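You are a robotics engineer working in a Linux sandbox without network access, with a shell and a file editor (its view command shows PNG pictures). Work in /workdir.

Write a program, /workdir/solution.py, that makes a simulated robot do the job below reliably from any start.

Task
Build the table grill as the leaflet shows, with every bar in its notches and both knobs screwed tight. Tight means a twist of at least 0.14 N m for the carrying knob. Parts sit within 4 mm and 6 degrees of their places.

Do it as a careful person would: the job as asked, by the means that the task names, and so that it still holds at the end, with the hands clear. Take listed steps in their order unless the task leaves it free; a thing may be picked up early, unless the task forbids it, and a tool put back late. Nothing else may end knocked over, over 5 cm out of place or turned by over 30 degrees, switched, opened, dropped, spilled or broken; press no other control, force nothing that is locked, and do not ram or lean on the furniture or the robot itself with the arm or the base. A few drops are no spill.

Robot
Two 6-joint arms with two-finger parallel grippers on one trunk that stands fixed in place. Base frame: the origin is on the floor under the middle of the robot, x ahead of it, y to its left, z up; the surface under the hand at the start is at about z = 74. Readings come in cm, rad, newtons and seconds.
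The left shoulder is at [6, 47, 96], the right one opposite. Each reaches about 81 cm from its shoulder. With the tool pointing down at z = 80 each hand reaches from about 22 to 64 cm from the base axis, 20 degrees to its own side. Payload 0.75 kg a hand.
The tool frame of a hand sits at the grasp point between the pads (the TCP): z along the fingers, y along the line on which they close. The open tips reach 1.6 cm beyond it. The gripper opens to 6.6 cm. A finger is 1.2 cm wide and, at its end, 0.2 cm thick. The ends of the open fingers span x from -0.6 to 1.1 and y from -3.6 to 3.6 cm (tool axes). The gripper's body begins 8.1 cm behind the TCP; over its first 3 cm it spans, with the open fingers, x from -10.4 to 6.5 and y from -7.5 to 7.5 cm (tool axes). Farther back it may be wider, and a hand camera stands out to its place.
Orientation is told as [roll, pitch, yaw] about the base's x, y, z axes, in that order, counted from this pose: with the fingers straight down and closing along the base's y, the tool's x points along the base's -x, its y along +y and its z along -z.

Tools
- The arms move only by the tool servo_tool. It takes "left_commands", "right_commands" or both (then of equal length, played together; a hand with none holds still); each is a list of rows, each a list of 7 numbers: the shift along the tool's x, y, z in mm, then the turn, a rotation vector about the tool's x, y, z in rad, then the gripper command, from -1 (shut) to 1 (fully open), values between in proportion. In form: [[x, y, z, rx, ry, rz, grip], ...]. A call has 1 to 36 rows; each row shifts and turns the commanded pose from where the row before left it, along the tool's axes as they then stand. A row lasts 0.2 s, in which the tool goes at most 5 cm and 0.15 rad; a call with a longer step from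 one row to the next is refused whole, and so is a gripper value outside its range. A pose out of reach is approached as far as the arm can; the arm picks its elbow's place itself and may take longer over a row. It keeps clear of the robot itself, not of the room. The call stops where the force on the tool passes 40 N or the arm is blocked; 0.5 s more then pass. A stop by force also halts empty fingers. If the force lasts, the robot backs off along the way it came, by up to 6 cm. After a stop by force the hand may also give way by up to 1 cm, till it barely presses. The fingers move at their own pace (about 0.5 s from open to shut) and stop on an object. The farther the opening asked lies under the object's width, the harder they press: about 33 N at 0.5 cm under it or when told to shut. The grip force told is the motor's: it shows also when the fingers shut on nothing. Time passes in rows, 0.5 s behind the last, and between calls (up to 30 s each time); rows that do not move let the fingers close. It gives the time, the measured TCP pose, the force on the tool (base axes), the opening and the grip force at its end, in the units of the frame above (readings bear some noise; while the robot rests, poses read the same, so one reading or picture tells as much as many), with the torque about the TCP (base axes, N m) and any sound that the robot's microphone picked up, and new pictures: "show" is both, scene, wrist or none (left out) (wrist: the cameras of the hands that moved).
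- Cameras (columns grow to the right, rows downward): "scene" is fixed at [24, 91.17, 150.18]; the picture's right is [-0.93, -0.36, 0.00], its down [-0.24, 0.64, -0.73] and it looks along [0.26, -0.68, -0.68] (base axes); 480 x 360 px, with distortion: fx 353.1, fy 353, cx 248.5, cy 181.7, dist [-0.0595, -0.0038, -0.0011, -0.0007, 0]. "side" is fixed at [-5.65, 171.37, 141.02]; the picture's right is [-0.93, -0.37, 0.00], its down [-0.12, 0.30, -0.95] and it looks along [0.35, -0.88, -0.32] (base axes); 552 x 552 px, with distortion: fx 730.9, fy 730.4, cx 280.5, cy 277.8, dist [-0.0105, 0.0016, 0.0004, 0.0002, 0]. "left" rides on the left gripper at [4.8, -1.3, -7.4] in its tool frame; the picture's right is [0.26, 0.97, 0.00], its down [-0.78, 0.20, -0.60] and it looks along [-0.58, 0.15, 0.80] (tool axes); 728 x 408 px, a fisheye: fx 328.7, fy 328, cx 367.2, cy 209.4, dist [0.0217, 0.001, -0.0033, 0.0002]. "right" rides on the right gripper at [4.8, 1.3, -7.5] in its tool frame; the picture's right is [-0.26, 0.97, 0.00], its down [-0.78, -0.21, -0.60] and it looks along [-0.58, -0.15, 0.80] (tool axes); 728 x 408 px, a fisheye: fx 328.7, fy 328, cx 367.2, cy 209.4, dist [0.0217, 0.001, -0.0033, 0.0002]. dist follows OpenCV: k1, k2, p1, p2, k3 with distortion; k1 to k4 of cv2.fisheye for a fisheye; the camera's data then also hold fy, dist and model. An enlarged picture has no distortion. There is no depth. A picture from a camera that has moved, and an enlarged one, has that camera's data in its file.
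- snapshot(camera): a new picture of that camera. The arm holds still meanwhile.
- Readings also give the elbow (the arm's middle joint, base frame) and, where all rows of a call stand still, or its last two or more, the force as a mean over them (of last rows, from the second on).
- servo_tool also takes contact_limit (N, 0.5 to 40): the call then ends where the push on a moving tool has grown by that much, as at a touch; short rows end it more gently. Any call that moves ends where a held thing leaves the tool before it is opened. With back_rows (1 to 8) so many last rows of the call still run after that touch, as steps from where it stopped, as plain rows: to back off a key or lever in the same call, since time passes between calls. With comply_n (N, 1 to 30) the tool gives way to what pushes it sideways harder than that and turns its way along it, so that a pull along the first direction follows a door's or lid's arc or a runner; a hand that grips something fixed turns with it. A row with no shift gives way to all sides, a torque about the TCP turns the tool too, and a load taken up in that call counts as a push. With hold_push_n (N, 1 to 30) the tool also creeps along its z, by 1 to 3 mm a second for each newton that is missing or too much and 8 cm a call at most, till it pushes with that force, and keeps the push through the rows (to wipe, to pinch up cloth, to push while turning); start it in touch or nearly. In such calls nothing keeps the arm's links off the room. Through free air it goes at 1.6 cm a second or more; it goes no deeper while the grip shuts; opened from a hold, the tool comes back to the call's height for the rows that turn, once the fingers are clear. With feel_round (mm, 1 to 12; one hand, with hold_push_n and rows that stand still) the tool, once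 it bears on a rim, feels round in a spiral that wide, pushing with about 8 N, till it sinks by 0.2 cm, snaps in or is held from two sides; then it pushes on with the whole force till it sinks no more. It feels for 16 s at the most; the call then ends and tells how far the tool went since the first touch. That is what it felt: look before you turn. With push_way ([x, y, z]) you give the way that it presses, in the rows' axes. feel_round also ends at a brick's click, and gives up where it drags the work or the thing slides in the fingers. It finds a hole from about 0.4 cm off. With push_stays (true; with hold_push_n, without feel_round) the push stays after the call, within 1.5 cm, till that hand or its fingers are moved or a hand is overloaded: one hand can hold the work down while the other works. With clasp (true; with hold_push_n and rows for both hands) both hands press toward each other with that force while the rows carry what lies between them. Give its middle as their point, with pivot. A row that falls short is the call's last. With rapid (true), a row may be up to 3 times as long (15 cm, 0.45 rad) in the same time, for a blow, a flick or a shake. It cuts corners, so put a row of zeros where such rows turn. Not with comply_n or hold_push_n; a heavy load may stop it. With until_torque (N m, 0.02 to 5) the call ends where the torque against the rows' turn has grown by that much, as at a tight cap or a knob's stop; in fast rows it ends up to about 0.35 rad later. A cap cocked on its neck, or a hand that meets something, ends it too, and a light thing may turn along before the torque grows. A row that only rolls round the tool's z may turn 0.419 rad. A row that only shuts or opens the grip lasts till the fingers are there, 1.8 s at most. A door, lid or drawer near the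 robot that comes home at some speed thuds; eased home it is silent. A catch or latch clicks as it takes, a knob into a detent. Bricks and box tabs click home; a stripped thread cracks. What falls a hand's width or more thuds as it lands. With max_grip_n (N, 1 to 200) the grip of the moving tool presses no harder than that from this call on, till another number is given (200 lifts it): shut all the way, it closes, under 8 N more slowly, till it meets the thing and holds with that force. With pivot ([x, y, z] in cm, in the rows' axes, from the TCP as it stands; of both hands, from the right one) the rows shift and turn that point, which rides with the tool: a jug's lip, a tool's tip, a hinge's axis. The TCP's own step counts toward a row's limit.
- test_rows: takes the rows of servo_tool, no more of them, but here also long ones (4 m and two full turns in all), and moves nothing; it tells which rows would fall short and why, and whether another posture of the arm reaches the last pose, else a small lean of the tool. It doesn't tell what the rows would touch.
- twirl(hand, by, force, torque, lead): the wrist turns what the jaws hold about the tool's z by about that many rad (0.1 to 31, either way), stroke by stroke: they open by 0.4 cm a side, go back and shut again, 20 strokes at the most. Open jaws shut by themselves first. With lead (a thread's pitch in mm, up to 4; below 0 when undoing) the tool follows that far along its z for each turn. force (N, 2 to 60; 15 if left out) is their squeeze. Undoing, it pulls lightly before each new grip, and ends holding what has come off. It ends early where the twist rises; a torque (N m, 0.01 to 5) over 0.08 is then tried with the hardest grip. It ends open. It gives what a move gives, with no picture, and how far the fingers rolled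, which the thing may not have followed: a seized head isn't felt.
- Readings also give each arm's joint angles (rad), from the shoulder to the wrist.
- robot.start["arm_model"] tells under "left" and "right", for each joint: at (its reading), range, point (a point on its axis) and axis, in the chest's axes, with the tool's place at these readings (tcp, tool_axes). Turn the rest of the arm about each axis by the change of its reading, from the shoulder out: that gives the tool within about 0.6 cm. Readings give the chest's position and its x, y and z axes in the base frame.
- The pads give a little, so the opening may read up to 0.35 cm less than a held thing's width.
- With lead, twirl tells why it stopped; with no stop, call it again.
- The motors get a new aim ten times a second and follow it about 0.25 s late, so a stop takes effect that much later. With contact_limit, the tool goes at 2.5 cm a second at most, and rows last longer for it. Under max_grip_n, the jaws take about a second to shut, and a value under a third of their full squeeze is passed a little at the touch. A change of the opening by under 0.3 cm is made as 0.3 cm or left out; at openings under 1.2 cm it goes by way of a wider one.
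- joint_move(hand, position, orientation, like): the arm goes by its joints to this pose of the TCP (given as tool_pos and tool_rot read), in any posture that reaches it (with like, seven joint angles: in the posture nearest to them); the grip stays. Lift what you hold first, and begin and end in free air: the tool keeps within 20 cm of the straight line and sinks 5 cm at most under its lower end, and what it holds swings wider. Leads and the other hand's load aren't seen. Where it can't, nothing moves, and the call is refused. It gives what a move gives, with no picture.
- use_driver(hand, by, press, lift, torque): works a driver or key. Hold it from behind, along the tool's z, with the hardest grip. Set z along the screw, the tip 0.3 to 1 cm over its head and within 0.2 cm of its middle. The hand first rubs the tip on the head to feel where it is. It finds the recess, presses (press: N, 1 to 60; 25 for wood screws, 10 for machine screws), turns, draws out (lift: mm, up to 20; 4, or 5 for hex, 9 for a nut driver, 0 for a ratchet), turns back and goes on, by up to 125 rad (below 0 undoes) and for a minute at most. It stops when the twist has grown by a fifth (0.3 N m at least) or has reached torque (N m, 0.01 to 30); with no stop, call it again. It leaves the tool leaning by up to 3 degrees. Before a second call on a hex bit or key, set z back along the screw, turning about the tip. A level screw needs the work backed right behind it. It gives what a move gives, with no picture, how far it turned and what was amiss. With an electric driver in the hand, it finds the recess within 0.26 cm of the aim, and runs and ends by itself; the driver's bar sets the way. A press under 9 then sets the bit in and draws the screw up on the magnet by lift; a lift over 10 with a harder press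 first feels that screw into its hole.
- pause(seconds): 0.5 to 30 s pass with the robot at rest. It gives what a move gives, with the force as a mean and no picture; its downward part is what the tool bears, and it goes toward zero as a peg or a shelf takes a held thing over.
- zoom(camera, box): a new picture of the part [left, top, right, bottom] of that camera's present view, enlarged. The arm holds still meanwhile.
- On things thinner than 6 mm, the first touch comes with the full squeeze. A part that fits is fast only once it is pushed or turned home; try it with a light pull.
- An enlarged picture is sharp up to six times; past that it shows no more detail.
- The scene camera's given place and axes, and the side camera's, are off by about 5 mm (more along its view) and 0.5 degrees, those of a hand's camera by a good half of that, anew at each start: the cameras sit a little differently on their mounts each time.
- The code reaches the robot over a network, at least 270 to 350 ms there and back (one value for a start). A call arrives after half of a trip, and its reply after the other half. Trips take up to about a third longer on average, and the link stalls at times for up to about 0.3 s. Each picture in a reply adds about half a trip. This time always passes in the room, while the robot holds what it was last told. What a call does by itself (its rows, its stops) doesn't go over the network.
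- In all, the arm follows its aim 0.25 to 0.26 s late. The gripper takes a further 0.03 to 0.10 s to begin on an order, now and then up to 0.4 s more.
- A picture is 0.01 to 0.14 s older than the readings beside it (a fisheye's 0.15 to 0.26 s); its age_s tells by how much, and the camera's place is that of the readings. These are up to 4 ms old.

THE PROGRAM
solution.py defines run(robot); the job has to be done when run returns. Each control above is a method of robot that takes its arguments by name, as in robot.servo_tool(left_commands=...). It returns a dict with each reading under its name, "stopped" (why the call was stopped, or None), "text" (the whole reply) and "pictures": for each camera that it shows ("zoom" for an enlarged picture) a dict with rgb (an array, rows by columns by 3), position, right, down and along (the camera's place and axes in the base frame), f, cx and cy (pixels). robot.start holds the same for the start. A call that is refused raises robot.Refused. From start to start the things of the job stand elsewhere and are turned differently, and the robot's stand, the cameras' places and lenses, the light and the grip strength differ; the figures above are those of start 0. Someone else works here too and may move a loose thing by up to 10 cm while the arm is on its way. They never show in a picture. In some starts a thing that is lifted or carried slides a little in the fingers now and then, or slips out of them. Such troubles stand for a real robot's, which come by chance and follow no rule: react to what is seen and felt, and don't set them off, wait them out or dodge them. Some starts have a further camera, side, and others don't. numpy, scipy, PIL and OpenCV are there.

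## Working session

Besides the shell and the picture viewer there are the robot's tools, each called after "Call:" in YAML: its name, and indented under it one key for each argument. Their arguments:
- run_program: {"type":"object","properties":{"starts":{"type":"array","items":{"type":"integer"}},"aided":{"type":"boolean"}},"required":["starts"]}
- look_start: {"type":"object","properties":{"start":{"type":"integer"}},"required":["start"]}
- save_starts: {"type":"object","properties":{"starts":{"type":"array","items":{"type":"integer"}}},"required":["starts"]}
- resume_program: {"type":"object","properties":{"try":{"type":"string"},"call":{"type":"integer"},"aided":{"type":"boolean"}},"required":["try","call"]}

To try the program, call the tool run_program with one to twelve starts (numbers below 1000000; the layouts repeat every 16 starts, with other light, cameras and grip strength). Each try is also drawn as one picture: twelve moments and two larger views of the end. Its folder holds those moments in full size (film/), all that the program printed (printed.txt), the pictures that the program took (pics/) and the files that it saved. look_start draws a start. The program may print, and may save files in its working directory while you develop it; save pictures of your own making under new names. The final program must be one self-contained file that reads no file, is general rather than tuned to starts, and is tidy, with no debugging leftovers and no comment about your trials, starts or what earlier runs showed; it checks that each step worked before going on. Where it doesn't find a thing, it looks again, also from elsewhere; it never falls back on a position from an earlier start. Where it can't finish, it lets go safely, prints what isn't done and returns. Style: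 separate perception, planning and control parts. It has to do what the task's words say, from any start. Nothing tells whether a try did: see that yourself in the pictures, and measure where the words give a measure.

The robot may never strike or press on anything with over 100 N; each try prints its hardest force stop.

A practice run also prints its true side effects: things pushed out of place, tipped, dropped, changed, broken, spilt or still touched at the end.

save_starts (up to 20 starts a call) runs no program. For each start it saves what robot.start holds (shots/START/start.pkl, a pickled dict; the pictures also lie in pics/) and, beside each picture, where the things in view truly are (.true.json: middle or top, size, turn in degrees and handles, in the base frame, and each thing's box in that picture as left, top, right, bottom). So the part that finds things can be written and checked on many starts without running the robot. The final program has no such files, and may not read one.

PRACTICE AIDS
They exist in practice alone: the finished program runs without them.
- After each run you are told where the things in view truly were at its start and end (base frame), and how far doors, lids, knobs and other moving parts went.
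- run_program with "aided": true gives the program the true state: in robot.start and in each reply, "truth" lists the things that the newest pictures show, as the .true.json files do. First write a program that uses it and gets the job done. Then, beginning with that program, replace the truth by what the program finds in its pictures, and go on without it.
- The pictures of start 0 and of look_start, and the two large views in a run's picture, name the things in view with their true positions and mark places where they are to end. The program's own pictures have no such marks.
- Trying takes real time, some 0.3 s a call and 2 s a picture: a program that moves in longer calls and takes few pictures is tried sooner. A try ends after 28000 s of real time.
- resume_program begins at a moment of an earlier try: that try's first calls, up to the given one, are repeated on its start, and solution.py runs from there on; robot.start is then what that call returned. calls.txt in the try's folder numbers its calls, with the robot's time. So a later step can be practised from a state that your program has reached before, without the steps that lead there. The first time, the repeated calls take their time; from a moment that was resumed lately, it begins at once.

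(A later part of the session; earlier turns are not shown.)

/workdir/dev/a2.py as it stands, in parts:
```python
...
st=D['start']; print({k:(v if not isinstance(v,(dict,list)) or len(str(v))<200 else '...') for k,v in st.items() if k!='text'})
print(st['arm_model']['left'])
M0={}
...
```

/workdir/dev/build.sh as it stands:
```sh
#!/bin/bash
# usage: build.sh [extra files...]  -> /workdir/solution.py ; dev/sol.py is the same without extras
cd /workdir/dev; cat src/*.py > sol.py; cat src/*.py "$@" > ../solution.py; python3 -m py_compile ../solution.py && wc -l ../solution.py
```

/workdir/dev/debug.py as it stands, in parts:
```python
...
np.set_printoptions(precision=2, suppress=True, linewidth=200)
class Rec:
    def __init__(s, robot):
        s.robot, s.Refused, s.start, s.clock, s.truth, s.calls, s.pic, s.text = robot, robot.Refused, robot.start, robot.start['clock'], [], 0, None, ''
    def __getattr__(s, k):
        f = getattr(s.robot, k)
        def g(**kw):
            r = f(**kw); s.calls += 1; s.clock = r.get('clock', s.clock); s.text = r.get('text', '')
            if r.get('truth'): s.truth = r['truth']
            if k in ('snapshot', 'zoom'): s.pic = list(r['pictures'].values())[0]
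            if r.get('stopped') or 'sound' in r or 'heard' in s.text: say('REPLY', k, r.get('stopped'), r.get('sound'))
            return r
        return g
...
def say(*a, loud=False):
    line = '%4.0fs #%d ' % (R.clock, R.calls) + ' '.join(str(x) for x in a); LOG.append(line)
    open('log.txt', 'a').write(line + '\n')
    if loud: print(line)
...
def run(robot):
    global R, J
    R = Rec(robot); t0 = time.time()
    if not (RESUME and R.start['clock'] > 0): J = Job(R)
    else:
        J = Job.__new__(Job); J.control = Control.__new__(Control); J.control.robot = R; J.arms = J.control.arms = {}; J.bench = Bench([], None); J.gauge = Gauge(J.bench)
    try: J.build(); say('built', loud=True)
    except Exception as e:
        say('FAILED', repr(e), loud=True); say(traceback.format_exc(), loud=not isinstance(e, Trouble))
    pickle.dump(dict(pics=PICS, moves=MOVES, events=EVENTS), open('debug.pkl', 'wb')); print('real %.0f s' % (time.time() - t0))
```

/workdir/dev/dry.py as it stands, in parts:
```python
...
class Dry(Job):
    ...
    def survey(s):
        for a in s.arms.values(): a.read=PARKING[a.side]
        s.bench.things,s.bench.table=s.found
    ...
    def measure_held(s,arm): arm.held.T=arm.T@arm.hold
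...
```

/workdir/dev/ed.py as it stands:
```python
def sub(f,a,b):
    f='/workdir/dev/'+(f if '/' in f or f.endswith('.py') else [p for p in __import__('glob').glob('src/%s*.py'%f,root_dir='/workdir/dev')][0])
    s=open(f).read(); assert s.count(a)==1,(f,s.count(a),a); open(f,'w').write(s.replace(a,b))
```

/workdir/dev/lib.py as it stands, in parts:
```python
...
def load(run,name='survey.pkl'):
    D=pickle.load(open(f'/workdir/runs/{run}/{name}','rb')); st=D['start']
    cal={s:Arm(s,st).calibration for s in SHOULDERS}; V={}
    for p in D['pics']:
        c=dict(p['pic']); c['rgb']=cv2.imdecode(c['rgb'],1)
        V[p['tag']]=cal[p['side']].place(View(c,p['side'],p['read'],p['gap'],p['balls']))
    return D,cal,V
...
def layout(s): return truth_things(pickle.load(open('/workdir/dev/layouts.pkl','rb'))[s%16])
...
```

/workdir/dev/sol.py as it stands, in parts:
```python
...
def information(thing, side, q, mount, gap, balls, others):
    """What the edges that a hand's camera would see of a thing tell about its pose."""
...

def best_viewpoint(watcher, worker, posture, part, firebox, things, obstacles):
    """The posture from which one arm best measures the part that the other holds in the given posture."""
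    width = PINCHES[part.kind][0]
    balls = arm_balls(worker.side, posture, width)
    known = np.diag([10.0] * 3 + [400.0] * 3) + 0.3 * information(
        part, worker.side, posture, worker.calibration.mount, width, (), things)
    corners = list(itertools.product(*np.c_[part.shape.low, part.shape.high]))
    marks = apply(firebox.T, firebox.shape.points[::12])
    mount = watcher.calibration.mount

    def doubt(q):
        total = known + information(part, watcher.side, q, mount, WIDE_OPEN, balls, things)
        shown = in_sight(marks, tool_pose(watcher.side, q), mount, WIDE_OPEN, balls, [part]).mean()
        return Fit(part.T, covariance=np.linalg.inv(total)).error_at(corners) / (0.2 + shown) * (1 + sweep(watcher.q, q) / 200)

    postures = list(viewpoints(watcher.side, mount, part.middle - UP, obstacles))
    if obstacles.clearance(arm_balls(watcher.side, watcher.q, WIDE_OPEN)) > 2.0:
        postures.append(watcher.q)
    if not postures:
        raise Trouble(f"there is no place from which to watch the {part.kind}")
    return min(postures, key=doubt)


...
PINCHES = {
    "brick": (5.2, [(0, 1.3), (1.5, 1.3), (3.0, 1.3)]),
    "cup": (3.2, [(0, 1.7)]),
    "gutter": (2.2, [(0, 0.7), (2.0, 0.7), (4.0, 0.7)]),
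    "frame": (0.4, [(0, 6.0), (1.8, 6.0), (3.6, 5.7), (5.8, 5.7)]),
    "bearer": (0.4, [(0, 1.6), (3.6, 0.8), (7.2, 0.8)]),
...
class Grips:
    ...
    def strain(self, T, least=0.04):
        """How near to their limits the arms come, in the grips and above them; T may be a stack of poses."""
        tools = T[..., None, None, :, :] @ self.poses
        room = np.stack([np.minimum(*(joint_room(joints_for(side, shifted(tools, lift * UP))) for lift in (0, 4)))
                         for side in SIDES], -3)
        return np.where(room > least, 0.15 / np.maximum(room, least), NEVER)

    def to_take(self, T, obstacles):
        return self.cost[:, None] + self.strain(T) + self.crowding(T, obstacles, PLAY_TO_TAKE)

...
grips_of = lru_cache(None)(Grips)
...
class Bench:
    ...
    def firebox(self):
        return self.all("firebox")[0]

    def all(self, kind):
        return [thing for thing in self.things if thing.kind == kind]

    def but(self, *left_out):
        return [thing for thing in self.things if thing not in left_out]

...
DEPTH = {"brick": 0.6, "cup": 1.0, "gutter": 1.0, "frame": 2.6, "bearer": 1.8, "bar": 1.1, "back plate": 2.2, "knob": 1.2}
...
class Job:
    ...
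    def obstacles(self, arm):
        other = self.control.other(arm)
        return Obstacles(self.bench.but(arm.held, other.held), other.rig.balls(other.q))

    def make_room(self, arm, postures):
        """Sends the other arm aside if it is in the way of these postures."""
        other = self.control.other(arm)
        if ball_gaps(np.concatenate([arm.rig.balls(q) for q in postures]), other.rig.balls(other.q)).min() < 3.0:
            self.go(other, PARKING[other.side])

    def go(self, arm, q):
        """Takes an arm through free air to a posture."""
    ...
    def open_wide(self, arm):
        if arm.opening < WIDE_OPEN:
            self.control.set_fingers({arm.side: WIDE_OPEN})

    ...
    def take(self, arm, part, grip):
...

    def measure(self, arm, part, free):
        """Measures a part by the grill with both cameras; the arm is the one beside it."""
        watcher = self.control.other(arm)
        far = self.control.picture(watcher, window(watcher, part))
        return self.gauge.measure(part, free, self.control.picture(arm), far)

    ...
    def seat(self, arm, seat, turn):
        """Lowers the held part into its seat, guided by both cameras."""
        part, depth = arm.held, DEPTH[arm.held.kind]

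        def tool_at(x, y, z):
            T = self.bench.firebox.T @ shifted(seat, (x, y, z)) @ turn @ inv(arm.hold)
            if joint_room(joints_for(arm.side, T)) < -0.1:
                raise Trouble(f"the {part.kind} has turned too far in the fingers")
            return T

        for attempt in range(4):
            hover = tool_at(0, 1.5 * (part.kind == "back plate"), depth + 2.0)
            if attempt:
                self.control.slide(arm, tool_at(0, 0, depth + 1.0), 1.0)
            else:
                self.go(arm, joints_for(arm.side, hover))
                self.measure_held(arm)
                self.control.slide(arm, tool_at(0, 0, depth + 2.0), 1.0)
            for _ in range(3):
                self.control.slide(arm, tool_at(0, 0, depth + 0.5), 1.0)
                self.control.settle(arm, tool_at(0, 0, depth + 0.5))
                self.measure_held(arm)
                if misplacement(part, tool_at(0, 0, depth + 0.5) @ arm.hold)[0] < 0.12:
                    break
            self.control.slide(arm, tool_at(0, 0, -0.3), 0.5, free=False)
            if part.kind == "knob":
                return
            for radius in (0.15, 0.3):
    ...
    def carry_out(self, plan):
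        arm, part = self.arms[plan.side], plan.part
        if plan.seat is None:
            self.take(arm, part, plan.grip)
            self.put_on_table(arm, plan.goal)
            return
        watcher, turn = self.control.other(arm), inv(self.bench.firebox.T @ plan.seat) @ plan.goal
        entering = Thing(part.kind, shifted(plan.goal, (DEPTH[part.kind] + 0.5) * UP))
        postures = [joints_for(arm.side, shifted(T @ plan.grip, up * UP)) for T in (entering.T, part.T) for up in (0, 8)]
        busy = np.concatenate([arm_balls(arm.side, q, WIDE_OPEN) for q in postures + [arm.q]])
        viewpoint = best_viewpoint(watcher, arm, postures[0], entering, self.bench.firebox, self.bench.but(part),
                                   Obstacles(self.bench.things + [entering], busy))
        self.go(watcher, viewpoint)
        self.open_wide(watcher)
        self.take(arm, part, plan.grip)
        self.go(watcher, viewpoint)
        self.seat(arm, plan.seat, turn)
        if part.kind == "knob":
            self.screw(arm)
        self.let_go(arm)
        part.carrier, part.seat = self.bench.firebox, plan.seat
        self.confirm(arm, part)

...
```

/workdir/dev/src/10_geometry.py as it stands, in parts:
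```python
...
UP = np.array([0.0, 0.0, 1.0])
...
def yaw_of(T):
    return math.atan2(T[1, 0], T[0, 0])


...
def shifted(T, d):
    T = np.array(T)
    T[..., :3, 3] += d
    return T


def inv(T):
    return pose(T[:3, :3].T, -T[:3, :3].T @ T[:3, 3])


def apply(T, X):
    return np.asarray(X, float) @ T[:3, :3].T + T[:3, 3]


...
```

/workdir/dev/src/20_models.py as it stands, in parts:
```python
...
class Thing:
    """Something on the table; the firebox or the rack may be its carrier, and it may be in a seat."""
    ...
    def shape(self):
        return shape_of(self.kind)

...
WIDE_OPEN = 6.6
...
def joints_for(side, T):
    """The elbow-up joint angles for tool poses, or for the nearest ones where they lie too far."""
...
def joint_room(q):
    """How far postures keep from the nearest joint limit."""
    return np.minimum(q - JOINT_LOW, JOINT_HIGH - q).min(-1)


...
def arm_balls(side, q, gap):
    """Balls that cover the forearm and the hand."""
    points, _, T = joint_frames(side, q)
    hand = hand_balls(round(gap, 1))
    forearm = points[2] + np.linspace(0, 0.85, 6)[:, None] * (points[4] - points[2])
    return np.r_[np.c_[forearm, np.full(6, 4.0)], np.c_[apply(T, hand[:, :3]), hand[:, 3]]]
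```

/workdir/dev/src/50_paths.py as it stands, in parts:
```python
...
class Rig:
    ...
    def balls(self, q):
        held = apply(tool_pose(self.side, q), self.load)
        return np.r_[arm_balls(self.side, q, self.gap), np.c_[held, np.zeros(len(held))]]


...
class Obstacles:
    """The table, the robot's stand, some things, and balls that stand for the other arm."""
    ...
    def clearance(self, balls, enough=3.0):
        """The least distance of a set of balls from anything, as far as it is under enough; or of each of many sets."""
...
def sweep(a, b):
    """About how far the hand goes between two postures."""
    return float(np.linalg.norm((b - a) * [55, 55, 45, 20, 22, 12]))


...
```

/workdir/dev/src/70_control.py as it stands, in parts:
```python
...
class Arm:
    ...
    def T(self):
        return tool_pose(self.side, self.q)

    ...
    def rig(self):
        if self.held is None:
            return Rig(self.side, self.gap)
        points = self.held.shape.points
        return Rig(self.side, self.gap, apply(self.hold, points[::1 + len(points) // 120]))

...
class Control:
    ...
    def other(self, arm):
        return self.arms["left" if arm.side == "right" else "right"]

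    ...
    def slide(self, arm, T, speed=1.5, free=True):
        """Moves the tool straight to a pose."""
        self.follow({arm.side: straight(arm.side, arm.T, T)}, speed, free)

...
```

```bash
cd /workdir/dev && export OMP_NUM_THREADS=1 && python3 - <<'EOF'
from ed import sub
sub('50','''    ends = [(q, obstacles.clearance(rig.balls(q))) for q in (start, goal)]

    def free(a, b):
        n = 2 + int(sweep(a, b) / 2.0)
        for t in sorted(np.linspace(0, 1, n)[1:-1], key=lambda t: abs(t - 0.5)):
            q = a + t * (b - a)
            needed = min([margin] + [room - 0.15 + 0.1 * sweep(q, end) for end, room in ends])
            if obstacles.clearance(rig.balls(q), margin) < needed:
                return False
        return True
''','''    @lru_cache(None)
    def room(*q):
        return obstacles.clearance(rig.balls(np.array(q)), margin + 0.2)

    def free(a, b, widening=0.15):
        """A way may begin and end nearer to things than the margin, if it soon gets clear of them."""
        length = sweep(a, b)
        return all(room(*(a + t * (b - a))) >= min(margin, room(*a) - 0.15 + widening * t * length,
                                                   room(*b) - 0.15 + widening * (1 - t) * length)
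                   for t in sorted(np.linspace(0, 1, 3 + int(length / 2))[1:-1], key=lambda t: abs(t - 0.5)))
''')
sub('50','''                if joint_room(above) > 0 and free(ways[-1][-1], above):''','''                if joint_room(above) > 0 and room(*above) > min(margin, room(*q)) - 0.15 and free(ways[-1][-1], above, 0):''')
sub('50','''        if joint_room(via) > 0 and obstacles.clearance(rig.balls(via)) > margin and free''','''        if joint_room(via) > 0 and room(*via) > margin and free''')
EOF
./build.sh debug.py; (python3 dry.py 010_start3 010_start4 011_start16 011_start17 011_start18 011_start21 011_start23 > d1.txt 2>&1 & python3 dry.py 011_start24 011_start25 011_start26 011_start27 011_start30 011_start31 > d2.txt 2>&1; wait); cat d1.txt d2.txt
```

```text
2065 ../solution.py
start3 ok 19s way 4459 kno*L10/1 DRAG(38,0,-81) briL0/0 briL20/0 briR10/0 briL20/0 cupR10/0 gutR10/0 fraR0/0 fraR40/4 beaR10/4 beaR0/0 barR30/2 barL30/2 barL10/2 barL10/0 barL0/0 barL0/2 bacR20/3 knoR0/0 knoL0/0
start4 TROUBLE there is no place from which to watch the bar ['carry_out', 'carry_out', 'best_viewpoint'] 17s way 3815 kno*L20/1 kno*R10/0 bri*R30/2 DRAG(38,-4,-87) briL0/0 briR0/0 briL20/2 cupL10/0 gutR0/2 fraR30/2 fraR0/0 beaR0/0 beaR0/0 barL20/2 barL10/0 barL20/0 barL30/0 barR10/0 barL20/0 barR10/2
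   joint room -0.04 right seat
   joint room -0.04 right seat
start16 ok 16s way 4211 cup*L10/0 DRAG(38,2,-75) briL10/0 briR10/2 briL10/0 briL0/0 cupL0/0 gutR10/0 fraR10/2 fraR30/4 beaR20/4 beaR0/0 barL10/0 barL20/0 barL30/2 barR10/2 barL10/0 barL10/0 barL10/2 bacR30/3 knoR0/0 knoL0/0
start17 ok 22s way 4594 kno*R0/0 bri*R10/0 DRAG(34,-8,179) briR10/0 briL10/2 briL20/2 cupR10/0 gutR10/2 fraR10/2 fraR0/0 beaR0/0 beaR0/0 barL30/2 barL20/2 barL20/0 barL10/2 barL10/2 barL10/0 bacR0/0 knoR0/0 knoR0/0
start18 ok 24s way 4908 kno*L20/0 kno*R10/0 cup*R10/0 DRAG(34,-6,-93) briL0/0 briR0/0 briL10/0 briL20/3 cupR10/0 gutR10/0 fraR20/0 fraR0/0 beaR0/0 beaR0/0 barL10/2 barL10/0 barL10/0 barL20/2 barR0/0 barL10/0 barR0/2 barL10/0 bacR0/0 knoL0/0 knoR0/0
start21 ok 20s way 4709 kno*R10/1 kno*L10/0 cup*L10/0 DRAG(38,0,-80) briL0/0 briR20/2 briL0/0 briL10/0 cupL10/0 gutR20/2 fraR10/2 fraR30/4 beaR10/4 beaR0/0 barL20/0 barL20/0 barL0/0 barL30/2 barR10/2 barL10/0 barL20/2 bacR20/3 knoR0/0 knoL0/0
start23 ok 18s way 4471 kno*L10/1 kno*R20/0 DRAG(34,2,-77) briL20/2 briL10/0 briL0/0 cupL10/0 gutR10/0 fraR0/0 fraR30/4 beaR10/4 beaR0/0 barL0/0 barL0/0 barL20/0 barR10/2 barL0/0 barL0/0 barL10/2 bacR20/3 knoR0/0 knoL0/0
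start24 ok 29s way 4328 kno*R10/0 cup*R10/0 DRAG(36,-12,-167) briR20/3 briL20/2 briL30/2 cupR10/0 gutR10/0 fraR10/2 fraR0/0 beaR0/0 beaR0/0 barL30/2 barL30/2 barL30/0 barL20/2 barL20/2 barL20/2 bacR0/0 knoR0/0 knoR0/0
start25 ok 25s way 4683 kno*L50/0 cup*R10/0 DRAG(34,-4,-91) briL0/0 briR10/0 briL0/0 briL10/2 cupR10/0 gutR10/2 fraR20/4 fraR0/0 beaR0/0 beaR0/0 barL10/2 barL0/0 barL10/0 barL20/0 barL30/2 barR0/2 barL10/0 bacR10/0 knoL0/0 knoR0/0
start26 ok 26s way 4337 kno*R10/0 kno*R10/0 cup*R10/0 DRAG(36,-10,-177) briL30/3 briL10/2 briL20/2 cupR10/0 gutR10/0 fraR10/2 fraR0/0 beaR0/0 beaR0/0 barL10/2 barL20/0 barL20/2 barL20/2 barL30/2 barL40/2 bacR0/0 knoR0/0 knoR0/0
start27 TROUBLE there is no place from which to watch the brick ['carry_out', 'carry_out', 'best_viewpoint'] 13s way 941 kno*L20/0 cup*R10/0 bri*L10/0 DRAG(38,-4,-86) briL0/2 briR10/2
start30 TROUBLE the back plate has turned too far in the fingers ['carry_out', 'carry_out', 'seat', 'tool_at'] 15s way 4069 kno*L10/0 kno*R20/1 DRAG(38,2,-74) briL10/0 briR10/2 briL10/0 briL0/0 cupR0/0 gutR10/2 fraR10/2 fraR40/2 fraR10/2 beaR20/4 beaR0/0 barL10/0 barL10/0 barL30/0 barR10/2 barL10/0 barL10/0 barL10/2 bacR30/3
start31 ok 18s way 4628 kno*R10/0 cup*R10/0 DRAG(36,-6,-14) briL30/3 briL10/0 briL20/2 cupR10/0 gutR10/0 fraR10/2 fraR0/0 beaR0/0 beaR0/0 barL40/2 barL30/2 barL20/0 barL10/2 barL10/0 barL10/2 bacR20/0 knoR0/0 knoR0/0
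```

```bash
cd /workdir/dev && export OMP_NUM_THREADS=1 && python3 - <<'EOF'
import pickle
D=pickle.load(open('/workdir/runs/013_start3/survey.pkl','rb'))
m=D['start']['arm_model']['left']; print([(j['at'],j['range']) for j in (m['joints'] if 'joints' in m else [v for v in m.values() if isinstance(v,dict)])])
from ed import sub
sub('80','''        watcher, turn = self.control.other(arm), inv(self.bench.firebox.T @ plan.seat) @ plan.goal
        entering = Thing(part.kind, shifted(plan.goal, (DEPTH[part.kind] + 0.5) * UP))
        postures = [joints_for(arm.side, shifted(T @ plan.grip, up * UP)) for T in (entering.T, part.T) for up in (0, 8)]
        busy = np.concatenate([arm_balls(arm.side, q, WIDE_OPEN) for q in postures + [arm.q]])
        viewpoint = best_viewpoint(watcher, arm, postures[0], entering, self.bench.firebox, self.bench.but(part),
                                   Obstacles(self.bench.things + [entering], busy))
        self.go(watcher, viewpoint)
        self.open_wide(watcher)
        self.take(arm, part, plan.grip)
        self.go(watcher, viewpoint)
        self.seat(arm, plan.seat, turn)
''','''        turn = inv(self.bench.firebox.T @ plan.seat) @ plan.goal
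        self.take(arm, part, plan.grip)
        self.seat(arm, plan.seat, turn)
''')
sub('80','''        for attempt in range(4):
            hover = tool_at(0, 1.5 * (part.kind == "back plate"), depth + 2.0)
            if attempt:
                self.control.slide(arm, tool_at(0, 0, depth + 1.0), 1.0)
            else:
                self.go(arm, joints_for(arm.side, hover))
                self.measure_held(arm)
                self.control.slide(arm, tool_at(0, 0, depth + 2.0), 1.0)
            for _ in range(3):
''','''        postures = [joints_for(arm.side, tool_at(0, 0, z)) for z in (0, depth + 2.0)]
        self.make_room(arm, postures)
        self.go(arm, joints_for(arm.side, tool_at(0, 1.2 * (part.kind == "back plate"), depth + 2.0)))
        self.post_watcher(arm, part, postures)
        self.measure_held(arm)
        for _ in range(4):
            self.control.slide(arm, tool_at(0, 0, depth + 1.2), 1.0)
            for _ in range(3):
''')
sub('80','''    def measure(self, arm, part, free):''','''    def post_watcher(self, arm, part, postures):
        """Brings the other arm to where it sees the part that this one holds, clear of these postures."""
        watcher = self.control.other(arm)
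        obstacles = Obstacles(self.bench.things, np.concatenate([arm.rig.balls(q) for q in postures + [arm.q]]))
        self.go(watcher, best_viewpoint(watcher, arm, part, self.bench, obstacles))
        self.open_wide(watcher)

    def measure(self, arm, part, free):''')
sub('55','''def best_viewpoint(watcher, worker, posture, part, firebox, things, obstacles):
    """The posture from which one arm best measures the part that the other holds in the given posture."""
    width = PINCHES[part.kind][0]
    balls = arm_balls(worker.side, posture, width)
    known = np.diag([10.0] * 3 + [400.0] * 3) + 0.3 * information(
        part, worker.side, posture, worker.calibration.mount, width, (), things)
    corners = list(itertools.product(*np.c_[part.shape.low, part.shape.high]))
    marks = apply(firebox.T, firebox.shape.points[::12])
''','''def best_viewpoint(watcher, worker, part, bench, obstacles):
    """The posture from which one arm best measures the part that the other holds over the grill."""
    balls, things = arm_balls(worker.side, worker.q, worker.gap), bench.but(part)
    known = np.diag([10.0] * 3 + [400.0] * 3) + 0.3 * information(
        part, worker.side, worker.q, worker.calibration.mount, round(worker.gap, 1), (), things)
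    corners = list(itertools.product(*np.c_[part.shape.low, part.shape.high]))
    marks = apply(bench.firebox.T, bench.firebox.shape.points[::12])
''')
sub('80','< -0.1:','< -0.2:')
sub('60','for lift in (0, 4)','for lift in (0, 4.5)')
EOF
./build.sh debug.py; python3 dry.py 010_start4 011_start27 011_start30
```

```text
[]
2062 ../solution.py
start4 ok 20s way 6739 kno*L20/1 kno*R10/0 bri*R30/2 DRAG(38,-4,-87) briL0/0 briR0/0 briL20/2 cupL10/0 gutR0/2 fraR30/2 fraR0/0 beaR0/0 beaR0/0 barL20/2 barL10/0 barL20/0 barL30/0 barR10/0 barL20/0 barR10/2 barL10/0 bacR20/0 knoL0/0 knoR0/0
start27 TROUBLE no arm can bring a bar to its place ['next_transfer'] 20s way 4657 kno*L20/0 cup*R10/0 bri*L10/0 DRAG(38,-4,-86) briL0/2 briR10/2 briL0/0 briL20/2 cupR10/0 gutR10/2 fraR30/2 fraR0/0 beaR0/0 beaR0/0 barL10/2 barL10/0 barL20/2 barL30/2
   joint room -0.07 right seat
   joint room -0.07 right seat
start30 ok 16s way 5975 kno*L10/0 kno*R20/1 DRAG(38,2,-74) briL10/0 briR10/2 briL10/0 briL0/0 cupR0/0 gutR10/2 fraR10/2 fraR40/2 fraR10/2 beaR20/4 beaR0/0 barL10/0 barL10/0 barL30/2 barR10/2 barL10/0 barL10/0 barL10/2 bacR30/3 knoR0/0 knoL0/0
```

```bash
cd /workdir/dev && export OMP_NUM_THREADS=1 && python3 - <<'EOF'
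import pickle
D=pickle.load(open('/workdir/runs/013_start3/survey.pkl','rb'))
print(str(D['start']['arm_model']['left'])[:900])
from ed import sub
sub('60','[(0, 0.9), (2.0, 0.9), (3.5, 0.9)]','[(0, 0.9), (2.0, 0.9), (3.5, 0.9), (6.3, 0.9)]')
sub('60','[(0, 0.7), (2.0, 0.7), (4.0, 0.7)]','[(0, 0.7), (2.0, 0.7), (4.0, 0.7), (8.0, 0.7)]')
EOF
./build.sh debug.py; python3 - <<'EOF'
from lib import *
for s in range(16):
    L=layout(s); out=[]
    for t in L:
        if t.kind in('bar','gutter','brick','cup'):
            c=grips_of(t.kind).to_take(t.T,Obstacles([])); 
            if c.min()>1.2: out.append('%s (%.0f,%.0f,%.0f) %.1f'%(t.kind,*t.T[:2,3],np.degrees(yaw_of(t.T)),c.min()))
    print(s,len(L),*out)
EOF
```

```text
{'at': [0.94038, 0.46391, 0.0, 1.01159, -0.00052, 1.67918, 0.93899], 'range': [[-3.05433, 3.05433], [-1.81514, 1.22173], [0.0, 0.0], [0.03491, 3.10669], [-3.05433, 3.05433], [-1.8326, 2.19911], [-3.05433, 3.05433]], 'point': [[6.0, 47.0, -4.8], [6.0, 47.0, 0.0], [6.0, 47.0, 0.0], [17.05, 31.86, 24.17], [28.79, 15.77, 26.07], [34.65, 7.73, 27.02], [34.58, 7.85, 16.55]], 'axis': [[0.0, 0.0, -1.0], [0.8078, 0.5894, 0.0], [0.0, 0.0, 0.0], [0.8078, 0.5894, 0.0], [-0.5868, 0.8041, -0.0952], [0.8078, 0.5895, 0.0006], [0.0073, -0.0109, 0.9999]], 'slides': [False, False, False, False, False, False, False], 'tcp': [34.52, 7.95, 7.05], 'tool_axes': [[-1.0, 0.0006, 0.0065], [0.0007, 0.9999, 0.0109], [-0.0065, 0.0109, -0.9999]]}
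2062 ../solution.py
0 16 bar (71,48,-177) 1.4
1 16
2 16
3 16 bar (56,-8,-85) 2.8
4 16
5 16 gutter (70,-46,-7) 1.4
6 16
7 16
8 16 bar (54,5,-2) 1.6
9 16
10 16
11 16 bar (71,34,-64) 6.2 bar (61,7,7) 3.8
12 16 bar (70,45,36) 1.6
13 16 bar (58,11,-1) 1.3
14 16 gutter (63,-43,-74) 1.4
15 16 bar (60,16,1) 1.2
```

Call:
run_program:
  starts: [3,18,23,26]
  aided: true

```text
start 3: the program ran to its end; ended at 100 s after 46 calls; force stops 0; side effects: none; picture: runs/014_start3/film.png
truly, at the start (base frame, cm): grill firebox middle [40.6, -1.7, 78.1], turned -89.0 degrees; fire brick middle [28.8, 47.0, 75.3], turned -161.0 degrees; fire brick middle [25.5, 33.0, 75.3], turned 91.0 degrees; fire brick middle [26.9, 16.7, 75.3], turned -99.0 degrees; end frame middle [40.0, -18.5, 80.4], turned 0.0 degrees; notched bearer middle [40.0, -27.1, 76.2], turned 0.0 degrees; end frame middle [40.0, -22.8, 80.4], turned 0.0 degrees; notched bearer middle [40.0, -31.1, 76.2], turned 0.0 degrees; grill bar middle [53.0, 37.9, 75.0], turned -90.0 degrees; grill bar middle [57.7, 45.5, 75.0], turned 92.0 degrees; grill bar middle [48.1, 32.6, 75.0], turned -80.0 degrees; grill bar middle [45.3, 27.1, 75.0], turned -89.0 degrees; grill bar middle [55.6, -7.5, 75.0], turned -175.0 degrees; grill bar middle [47.5, 18.3, 75.0], turned 110.0 degrees; grease cup middle [23.3, -12.7, 75.6], turned 45.0 degrees; grease gutter middle [59.2, -45.5, 74.8], turned 76.0 degrees
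truly, at the end (base frame, cm): grill firebox middle [40.6, -1.7, 78.1], turned -89.0 degrees; fire brick middle [28.8, 47.0, 75.3], turned -161.0 degrees; fire brick middle [25.5, 33.0, 75.3], turned 91.0 degrees; fire brick middle [26.9, 16.7, 75.3], turned -99.0 degrees; end frame middle [40.0, -18.5, 80.4], turned 0.0 degrees; notched bearer middle [40.0, -27.1, 76.2], turned 0.0 degrees; end frame middle [40.0, -22.8, 80.4], turned 0.0 degrees; notched bearer middle [40.0, -31.1, 76.2], turned 0.0 degrees; grill bar middle [53.0, 37.9, 75.0], turned -90.0 degrees; grill bar middle [57.7, 45.5, 75.0], turned 92.0 degrees; grill bar middle [48.1, 32.6, 75.0], turned -80.0 degrees; grill bar middle [45.3, 27.1, 75.0], turned -89.0 degrees; grill bar middle [55.6, -7.5, 75.0], turned -175.0 degrees; grill bar middle [47.5, 18.3, 75.0], turned 110.0 degrees; grease cup middle [23.3, -12.7, 75.6], turned 45.0 degrees; grease gutter middle [59.2, -45.5, 74.8], turned 76.0 degrees
  99s #46 FAILED PicklingError("Can't pickle <class '<run_path>.Arm'>: import of module '<run_path>' failed")
  99s #46 Traceback (most recent call last):
  File "solution.py", line 2059, in run
    try: J.build(); say('built', loud=True)
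         ~~~~~~~^^
  File "solution.py", line 1961, in build
    self.bring_firebox()
    ~~~~~~~~~~~~~~~~~~^^
  File "solution.py", line 1956, in bring_firebox
    self.carry_out(errand)
    ~~~~~~~~~~~~~~^^^^^^^^
  File "solution.py", line 1997, in <lambda>
    old = getattr(cls, name); setattr(cls, name, lambda self, *a, **k: f(old, self, *a, **k))
                                                                       ~^^^^^^^^^^^^^^^^^^^^
  File "solution.py", line 2040, in _
    g = plan.grip; checkpoint()
                   ~~~~~~~~~~^^
  File "solution.py", line 2037, in checkpoint
    pickle.dump(dict(arms=J.arms, things=J.bench.things, table=J.bench.table, seats=[[(i, j) for i, (k, ss) in enumerate(STEPS) for j, s in enumerate(ss) if s is t.seat] for t in J.bench.things]), open('state%d.pkl' % R.calls, 'wb'))
    ~~~~~~~~~~~^^^^^^^^^^^^^^^^^^^^^^^^^^^^^^^^^^^^^^^^^^^^^^^^^^^^^^^^^^^^^^^^^^^^^^^^^^^^^^^^^^^^^^^^^^^^^^^^^^^^^^^^^^^^^^^^^^^^^^^^^^^^^^^^^^^^^^^^^^^^^^^^^^^^^^^^^^^^^^^^^^^^^^^^^^^^^^^^^^^^^^^^^^^^^^^^^^^^^^^^^^^^^^^^^^^^^^^^^^
_pickle.PicklingError: Can't pickle <class '<run_path>.Arm'>: import of module '<run_path>' failed

real 126 s

start 18: the program ran to its end; ended at 98 s after 46 calls; force stops 0; side effects: none; picture: runs/014_start18/film.png
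truly, at the start (base frame, cm): grill firebox middle [49.3, -6.4, 78.1], turned -93.0 degrees; fire brick middle [35.2, 30.8, 75.3], turned -88.0 degrees; fire brick middle [35.4, 23.4, 75.3], turned -92.0 degrees; fire brick middle [31.6, 11.8, 75.3], turned -98.0 degrees; end frame middle [46.0, -23.6, 80.4], turned -1.0 degrees; notched bearer middle [45.9, -32.2, 76.2], turned -1.0 degrees; end frame middle [46.0, -27.9, 80.4], turned -1.0 degrees; notched bearer middle [45.9, -36.2, 76.2], turned -1.0 degrees; grill bar middle [43.7, 43.5, 75.0], turned 56.0 degrees; grill bar middle [51.0, 30.1, 75.0], turned -91.0 degrees; grill bar middle [61.2, 41.8, 75.0], turned -10.0 degrees; grill bar middle [53.8, 23.8, 75.0], turned -96.0 degrees; grill bar middle [52.8, 18.4, 75.0], turned -81.0 degrees; grill bar middle [54.7, 11.9, 75.0], turned -103.0 degrees; grease cup middle [25.9, -1.9, 75.6], turned -75.0 degrees; grease gutter middle [37.6, -52.0, 74.8], turned -143.0 degrees
truly, at the end (base frame, cm): grill firebox middle [49.3, -6.4, 78.1], turned -93.0 degrees; fire brick middle [35.2, 30.8, 75.3], turned -88.0 degrees; fire brick middle [35.4, 23.4, 75.3], turned -92.0 degrees; fire brick middle [31.6, 11.8, 75.3], turned -98.0 degrees; end frame middle [46.0, -23.6, 80.4], turned -1.0 degrees; notched bearer middle [45.9, -32.2, 76.2], turned -1.0 degrees; end frame middle [46.0, -27.9, 80.4], turned -1.0 degrees; notched bearer middle [45.9, -36.2, 76.2], turned -1.0 degrees; grill bar middle [43.7, 43.5, 75.0], turned 56.0 degrees; grill bar middle [51.0, 30.1, 75.0], turned -91.0 degrees; grill bar middle [61.2, 41.8, 75.0], turned -10.0 degrees; grill bar middle [53.8, 23.8, 75.0], turned -96.0 degrees; grill bar middle [52.8, 18.4, 75.0],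 turned -81.0 degrees; grill bar middle [54.7, 11.9, 75.0], turned -103.0 degrees; grease cup middle [25.9, -1.9, 75.6], turned -75.0 degrees; grease gutter middle [37.6, -52.0, 74.8], turned -143.0 degrees
  98s #46 FAILED PicklingError("Can't pickle <class '<run_path>.Arm'>: import of module '<run_path>' failed")
  98s #46 Traceback (most recent call last):
  File "solution.py", line 2059, in run
    try: J.build(); say('built', loud=True)
         ~~~~~~~^^
  File "solution.py", line 1961, in build
    self.bring_firebox()
    ~~~~~~~~~~~~~~~~~~^^
  File "solution.py", line 1956, in bring_firebox
    self.carry_out(errand)
    ~~~~~~~~~~~~~~^^^^^^^^
  File "solution.py", line 1997, in <lambda>
    old = getattr(cls, name); setattr(cls, name, lambda self, *a, **k: f(old, self, *a, **k))
                                                                       ~^^^^^^^^^^^^^^^^^^^^
  File "solution.py", line 2040, in _
    g = plan.grip; checkpoint()
                   ~~~~~~~~~~^^
  File "solution.py", line 2037, in checkpoint
    pickle.dump(dict(arms=J.arms, things=J.bench.things, table=J.bench.table, seats=[[(i, j) for i, (k, ss) in enumerate(STEPS) for j, s in enumerate(ss) if s is t.seat] for t in J.bench.things]), open('state%d.pkl' % R.calls, 'wb'))
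    ~~~~~~~~~~~^^^^^^^^^^^^^^^^^^^^^^^^^^^^^^^^^^^^^^^^^^^^^^^^^^^^^^^^^^^^^^^^^^^^^^^^^^^^^^^^^^^^^^^^^^^^^^^^^^^^^^^^^^^^^^^^^^^^^^^^^^^^^^^^^^^^^^^^^^^^^^^^^^^^^^^^^^^^^^^^^^^^^^^^^^^^^^^^^^^^^^^^^^^^^^^^^^^^^^^^^^^^^^^^^^^^^^^^^^
_pickle.PicklingError: Can't pickle <class '<run_path>.Arm'>: import of module '<run_path>' failed

real 125 s

start 23: the program ran to its end; ended at 96 s after 46 calls; force stops 0; side effects: none; picture: runs/014_start23/film.png
truly, at the start (base frame, cm): grill firebox middle [39.8, 4.4, 78.1], turned -94.0 degrees; fire brick middle [30.5, 43.5, 75.3], turned -81.0 degrees; fire brick middle [29.3, 31.3, 75.3], turned -112.0 degrees; fire brick middle [28.8, 22.3, 75.3], turned -91.0 degrees; end frame middle [30.9, -16.1, 80.4], turned 8.0 degrees; notched bearer middle [32.1, -24.6, 76.2], turned 8.0 degrees; end frame middle [31.5, -20.4, 80.4], turned 8.0 degrees; notched bearer middle [32.6, -28.6, 76.2], turned 8.0 degrees; grill bar middle [63.1, 53.9, 75.0], turned -41.0 degrees; grill bar middle [48.5, 46.2, 75.0], turned -64.0 degrees; grill bar middle [45.6, 38.6, 75.0], turned -85.0 degrees; grill bar middle [61.9, 28.0, 75.0], turned 52.0 degrees; grill bar middle [45.3, 29.9, 75.0], turned -85.0 degrees; grill bar middle [44.0, 22.8, 75.0], turned -77.0 degrees; grease cup middle [21.3, 15.5, 75.6], turned 11.0 degrees; grease gutter middle [35.3, -42.8, 74.8], turned 28.0 degrees
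truly, at the end (base frame, cm): grill firebox middle [39.8, 4.4, 78.1], turned -94.0 degrees; fire brick middle [30.5, 43.5, 75.3], turned -81.0 degrees; fire brick middle [29.3, 31.3, 75.3], turned -112.0 degrees; fire brick middle [28.8, 22.3, 75.3], turned -91.0 degrees; end frame middle [30.9, -16.1, 80.4], turned 8.0 degrees; notched bearer middle [32.1, -24.6, 76.2], turned 8.0 degrees; end frame middle [31.5, -20.4, 80.4], turned 8.0 degrees; notched bearer middle [32.6, -28.6, 76.2], turned 8.0 degrees; grill bar middle [63.1, 53.9, 75.0], turned -41.0 degrees; grill bar middle [48.5, 46.2, 75.0], turned -64.0 degrees; grill bar middle [45.6, 38.6, 75.0], turned -85.0 degrees; grill bar middle [61.9, 28.0, 75.0], turned 52.0 degrees; grill bar middle [45.3, 29.9, 75.0], turned -85.0 degrees; grill bar middle [44.0, 22.8, 75.0], turned -77.0 degrees; grease cup middle [21.3, 15.5, 75.6], turned 11.0 degrees; grease gutter middle [35.3, -42.8, 74.8], turned 28.0 degrees
  95s #46 FAILED PicklingError("Can't pickle <class '<run_path>.Arm'>: import of module '<run_path>' failed")
  95s #46 Traceback (most recent call last):
  File "solution.py", line 2059, in run
    try: J.build(); say('built', loud=True)
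         ~~~~~~~^^
  File "solution.py", line 1961, in build
    self.bring_firebox()
    ~~~~~~~~~~~~~~~~~~^^
  File "solution.py", line 1956, in bring_firebox
    self.carry_out(errand)
    ~~~~~~~~~~~~~~^^^^^^^^
  File "solution.py", line 1997, in <lambda>
    old = getattr(cls, name); setattr(cls, name, lambda self, *a, **k: f(old, self, *a, **k))
                                                                       ~^^^^^^^^^^^^^^^^^^^^
  File "solution.py", line 2040, in _
    g = plan.grip; checkpoint()
                   ~~~~~~~~~~^^
  File "solution.py", line 2037, in checkpoint
    pickle.dump(dict(arms=J.arms, things=J.bench.things, table=J.bench.table, seats=[[(i, j) for i, (k, ss) in enumerate(STEPS) for j, s in enumerate(ss) if s is t.seat] for t in J.bench.things]), open('state%d.pkl' % R.calls, 'wb'))
    ~~~~~~~~~~~^^^^^^^^^^^^^^^^^^^^^^^^^^^^^^^^^^^^^^^^^^^^^^^^^^^^^^^^^^^^^^^^^^^^^^^^^^^^^^^^^^^^^^^^^^^^^^^^^^^^^^^^^^^^^^^^^^^^^^^^^^^^^^^^^^^^^^^^^^^^^^^^^^^^^^^^^^^^^^^^^^^^^^^^^^^^^^^^^^^^^^^^^^^^^^^^^^^^^^^^^^^^^^^^^^^^^^^^^^
_pickle.PicklingError: Can't pickle <class '<run_path>.Arm'>: import of module '<run_path>' failed

real 124 s

start 26: the program ran to its end; ended at 96 s after 46 calls; force stops 0; side effects: none; picture: runs/014_start26/film.png
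truly, at the start (base frame, cm): grill firebox middle [47.5, -2.8, 78.1], turned -177.0 degrees; fire brick middle [34.9, 27.8, 75.3], turned -87.0 degrees; fire brick middle [30.9, 19.9, 75.3], turned -93.0 degrees; fire brick middle [33.5, 12.0, 75.3], turned -90.0 degrees; end frame middle [39.3, -25.4, 80.4], turned 2.0 degrees; notched bearer middle [39.6, -34.0, 76.2], turned 2.0 degrees; end frame middle [39.5, -29.7, 80.4], turned 2.0 degrees; notched bearer middle [39.8, -38.0, 76.2], turned 2.0 degrees; grill bar middle [52.6, 40.8, 75.0], turned -116.0 degrees; grill bar middle [57.8, 30.8, 75.0], turned -89.0 degrees; grill bar middle [51.0, 24.1, 75.0], turned 84.0 degrees; grill bar middle [41.5, 43.4, 75.0], turned -12.0 degrees; grill bar middle [50.5, 18.2, 75.0], turned -90.0 degrees; grill bar middle [51.3, 10.5, 75.0], turned 88.0 degrees; grease cup middle [30.1, -8.0, 75.6], turned -102.0 degrees; grease gutter middle [43.6, -53.3, 74.8], turned 38.0 degrees
truly, at the end (base frame, cm): grill firebox middle [47.5, -2.8, 78.1], turned -177.0 degrees; fire brick middle [34.9, 27.8, 75.3], turned -87.0 degrees; fire brick middle [30.9, 19.9, 75.3], turned -93.0 degrees; fire brick middle [33.5, 12.0, 75.3], turned -90.0 degrees; end frame middle [39.3, -25.4, 80.4], turned 2.0 degrees; notched bearer middle [39.6, -34.0, 76.2], turned 2.0 degrees; end frame middle [39.5, -29.7, 80.4], turned 2.0 degrees; notched bearer middle [39.8, -38.0, 76.2], turned 2.0 degrees; grill bar middle [52.6, 40.8, 75.0], turned -116.0 degrees; grill bar middle [57.8, 30.8, 75.0], turned -89.0 degrees; grill bar middle [51.0, 24.1, 75.0], turned 84.0 degrees; grill bar middle [41.5, 43.4, 75.0], turned -12.0 degrees; grill bar middle [50.5, 18.2, 75.0], turned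 -90.0 degrees; grill bar middle [51.3, 10.5, 75.0], turned 88.0 degrees; grease cup middle [30.1, -8.0, 75.6], turned -102.0 degrees; grease gutter middle [43.6, -53.3, 74.8], turned 38.0 degrees
  95s #46 FAILED PicklingError("Can't pickle <class '<run_path>.Arm'>: import of module '<run_path>' failed")
  95s #46 Traceback (most recent call last):
  File "solution.py", line 2059, in run
    try: J.build(); say('built', loud=True)
         ~~~~~~~^^
  File "solution.py", line 1961, in build
    self.bring_firebox()
    ~~~~~~~~~~~~~~~~~~^^
  File "solution.py", line 1956, in bring_firebox
    self.carry_out(errand)
    ~~~~~~~~~~~~~~^^^^^^^^
  File "solution.py", line 1997, in <lambda>
    old = getattr(cls, name); setattr(cls, name, lambda self, *a, **k: f(old, self, *a, **k))
                                                                       ~^^^^^^^^^^^^^^^^^^^^
  File "solution.py", line 2040, in _
    g = plan.grip; checkpoint()
                   ~~~~~~~~~~^^
  File "solution.py", line 2037, in checkpoint
    pickle.dump(dict(arms=J.arms, things=J.bench.things, table=J.bench.table, seats=[[(i, j) for i, (k, ss) in enumerate(STEPS) for j, s in enumerate(ss) if s is t.seat] for t in J.bench.things]), open('state%d.pkl' % R.calls, 'wb'))
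    ~~~~~~~~~~~^^^^^^^^^^^^^^^^^^^^^^^^^^^^^^^^^^^^^^^^^^^^^^^^^^^^^^^^^^^^^^^^^^^^^^^^^^^^^^^^^^^^^^^^^^^^^^^^^^^^^^^^^^^^^^^^^^^^^^^^^^^^^^^^^^^^^^^^^^^^^^^^^^^^^^^^^^^^^^^^^^^^^^^^^^^^^^^^^^^^^^^^^^^^^^^^^^^^^^^^^^^^^^^^^^^^^^^^^^
_pickle.PicklingError: Can't pickle <class '<run_path>.Arm'>: import of module '<run_path>' failed

real 126 s
```

```bash
cd /workdir/dev && export OMP_NUM_THREADS=1 && python3 - <<'EOF'
from ed import sub
sub('debug.py','''class Rec:''','''import sys, types
sys.modules['sol'] = types.ModuleType('sol'); sys.modules['sol'].__dict__.update(globals())
for c in (Arm, Thing, Calibration, Fit): c.__module__ = 'sol'
class Rec:''')
sub('debug.py','''say(traceback.format_exc(), loud=not isinstance(e, Trouble))''','''say(*['%s:%d' % (f.name, f.lineno) for f in traceback.extract_tb(e.__traceback__) if f.name not in ('_', '<lambda>')], loud=True)''')
EOF
./build.sh debug.py; cat ../runs/014_start*/log.txt | grep survey
```

```text
2065 ../solution.py
  98s #46 survey
  95s #46 survey knob:1
  95s #46 survey
  99s #46 survey
```

Call:
run_program:
  starts: [3,26]
  aided: true

```text
start 3: the program ran to its end; ended at 449 s after 208 calls; force stops 0; side effects: none; picture: runs/015_start3/film.png
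truly, at the start (base frame, cm): grill firebox middle [40.6, -1.7, 78.1], turned -89.0 degrees; fire brick middle [28.8, 47.0, 75.3], turned -161.0 degrees; fire brick middle [25.5, 33.0, 75.3], turned 91.0 degrees; fire brick middle [26.9, 16.7, 75.3], turned -99.0 degrees; end frame middle [40.0, -18.5, 80.4], turned 0.0 degrees; notched bearer middle [40.0, -27.1, 76.2], turned 0.0 degrees; end frame middle [40.0, -22.8, 80.4], turned 0.0 degrees; notched bearer middle [40.0, -31.1, 76.2], turned 0.0 degrees; grill bar middle [53.0, 37.9, 75.0], turned -90.0 degrees; grill bar middle [57.7, 45.5, 75.0], turned 92.0 degrees; grill bar middle [48.1, 32.6, 75.0], turned -80.0 degrees; grill bar middle [45.3, 27.1, 75.0], turned -89.0 degrees; grill bar middle [55.6, -7.5, 75.0], turned -175.0 degrees; grill bar middle [47.5, 18.3, 75.0], turned 110.0 degrees; grease cup middle [23.3, -12.7, 75.6], turned 45.0 degrees; grease gutter middle [59.2, -45.5, 74.8], turned 76.0 degrees
truly, at the end (base frame, cm): grill firebox middle [37.0, 0.1, 78.1], turned -81.0 degrees; fire brick middle [39.4, -6.7, 77.7], turned 99.0 degrees; fire brick middle [38.3, 0.3, 77.7], turned -81.0 degrees; fire brick middle [37.2, 7.4, 77.7], turned 99.0 degrees; end frame middle [40.0, -18.5, 80.4], turned 0.0 degrees; notched bearer middle [40.0, -27.1, 76.2], turned 0.0 degrees; end frame middle [40.0, -22.8, 80.4], turned 0.0 degrees; notched bearer middle [40.0, -31.1, 76.2], turned 0.0 degrees; grill bar middle [53.0, 37.9, 75.0], turned -90.0 degrees; grill bar middle [57.7, 45.5, 75.0], turned 92.0 degrees; grill bar middle [48.1, 32.6, 75.0], turned -80.0 degrees; grill bar middle [45.3, 27.1, 75.0], turned -89.0 degrees; grill bar middle [55.6, -7.5, 75.0], turned -175.0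 degrees; grill bar middle [47.5, 18.3, 75.0], turned 110.0 degrees; grease cup middle [23.6, -14.2, 75.6], turned 50.0 degrees; grease gutter middle [59.2, -45.5, 74.8], turned 76.0 degrees
 449s #208 FAILED Trouble('the arm was stopped: stopped in row 4 (right hand): the held thing left the tool; the commanded pose is now the measured one')
 449s #208 run:2062 build:1964 carry_out:1910 seat:1871 go:1724 follow:1638
real 432 s

start 26: the program ran to its end; ended at 728 s after 401 calls; force stops 0; side effects: par gutter is still touched; picture: runs/015_start26/film.png
truly, at the start (base frame, cm): grill firebox middle [47.5, -2.8, 78.1], turned -177.0 degrees; fire brick middle [34.9, 27.8, 75.3], turned -87.0 degrees; fire brick middle [30.9, 19.9, 75.3], turned -93.0 degrees; fire brick middle [33.5, 12.0, 75.3], turned -90.0 degrees; end frame middle [39.3, -25.4, 80.4], turned 2.0 degrees; notched bearer middle [39.6, -34.0, 76.2], turned 2.0 degrees; end frame middle [39.5, -29.7, 80.4], turned 2.0 degrees; notched bearer middle [39.8, -38.0, 76.2], turned 2.0 degrees; grill bar middle [52.6, 40.8, 75.0], turned -116.0 degrees; grill bar middle [57.8, 30.8, 75.0], turned -89.0 degrees; grill bar middle [51.0, 24.1, 75.0], turned 84.0 degrees; grill bar middle [41.5, 43.4, 75.0], turned -12.0 degrees; grill bar middle [50.5, 18.2, 75.0], turned -90.0 degrees; grill bar middle [51.3, 10.5, 75.0], turned 88.0 degrees; grease cup middle [30.1, -8.0, 75.6], turned -102.0 degrees; grease gutter middle [43.6, -53.3, 74.8], turned 38.0 degrees
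truly, at the end (base frame, cm): grill firebox middle [36.6, -8.5, 78.1], turned -177.0 degrees; fire brick middle [29.5, -10.2, 77.7], turned 3.0 degrees; fire brick middle [36.7, -9.8, 77.7], turned 3.0 degrees; fire brick middle [43.8, -9.5, 77.7], turned -177.0 degrees; end frame middle [39.3, -25.4, 80.4], turned 2.0 degrees; notched bearer middle [39.6, -34.0, 76.2], turned 2.0 degrees; end frame middle [39.5, -29.7, 80.4], turned 2.0 degrees; notched bearer middle [39.8, -38.0, 76.2], turned 2.0 degrees; grill bar middle [52.6, 40.8, 75.0], turned -116.0 degrees; grill bar middle [57.8, 30.8, 75.0], turned -89.0 degrees; grill bar middle [51.0, 24.1, 75.0], turned 84.0 degrees; grill bar middle [41.5, 43.4, 75.0], turned -12.0 degrees; grill bar middle [50.5, 18.2, 75.0], turned -90.0 degrees; grill bar middle [51.3, 10.5, 75.0], turned 88.0 degrees; grease cup middle [36.2, -0.7, 78.0], turned 15.0 degrees; grease gutter middle [36.3, -1.2, 82.1], turned -177.0 degrees
 726s #401 FAILED Trouble('the gutter does not go into its seat')
 726s #401 run:2062 build:1964 carry_out:1910 seat:1892
real 749 s
```

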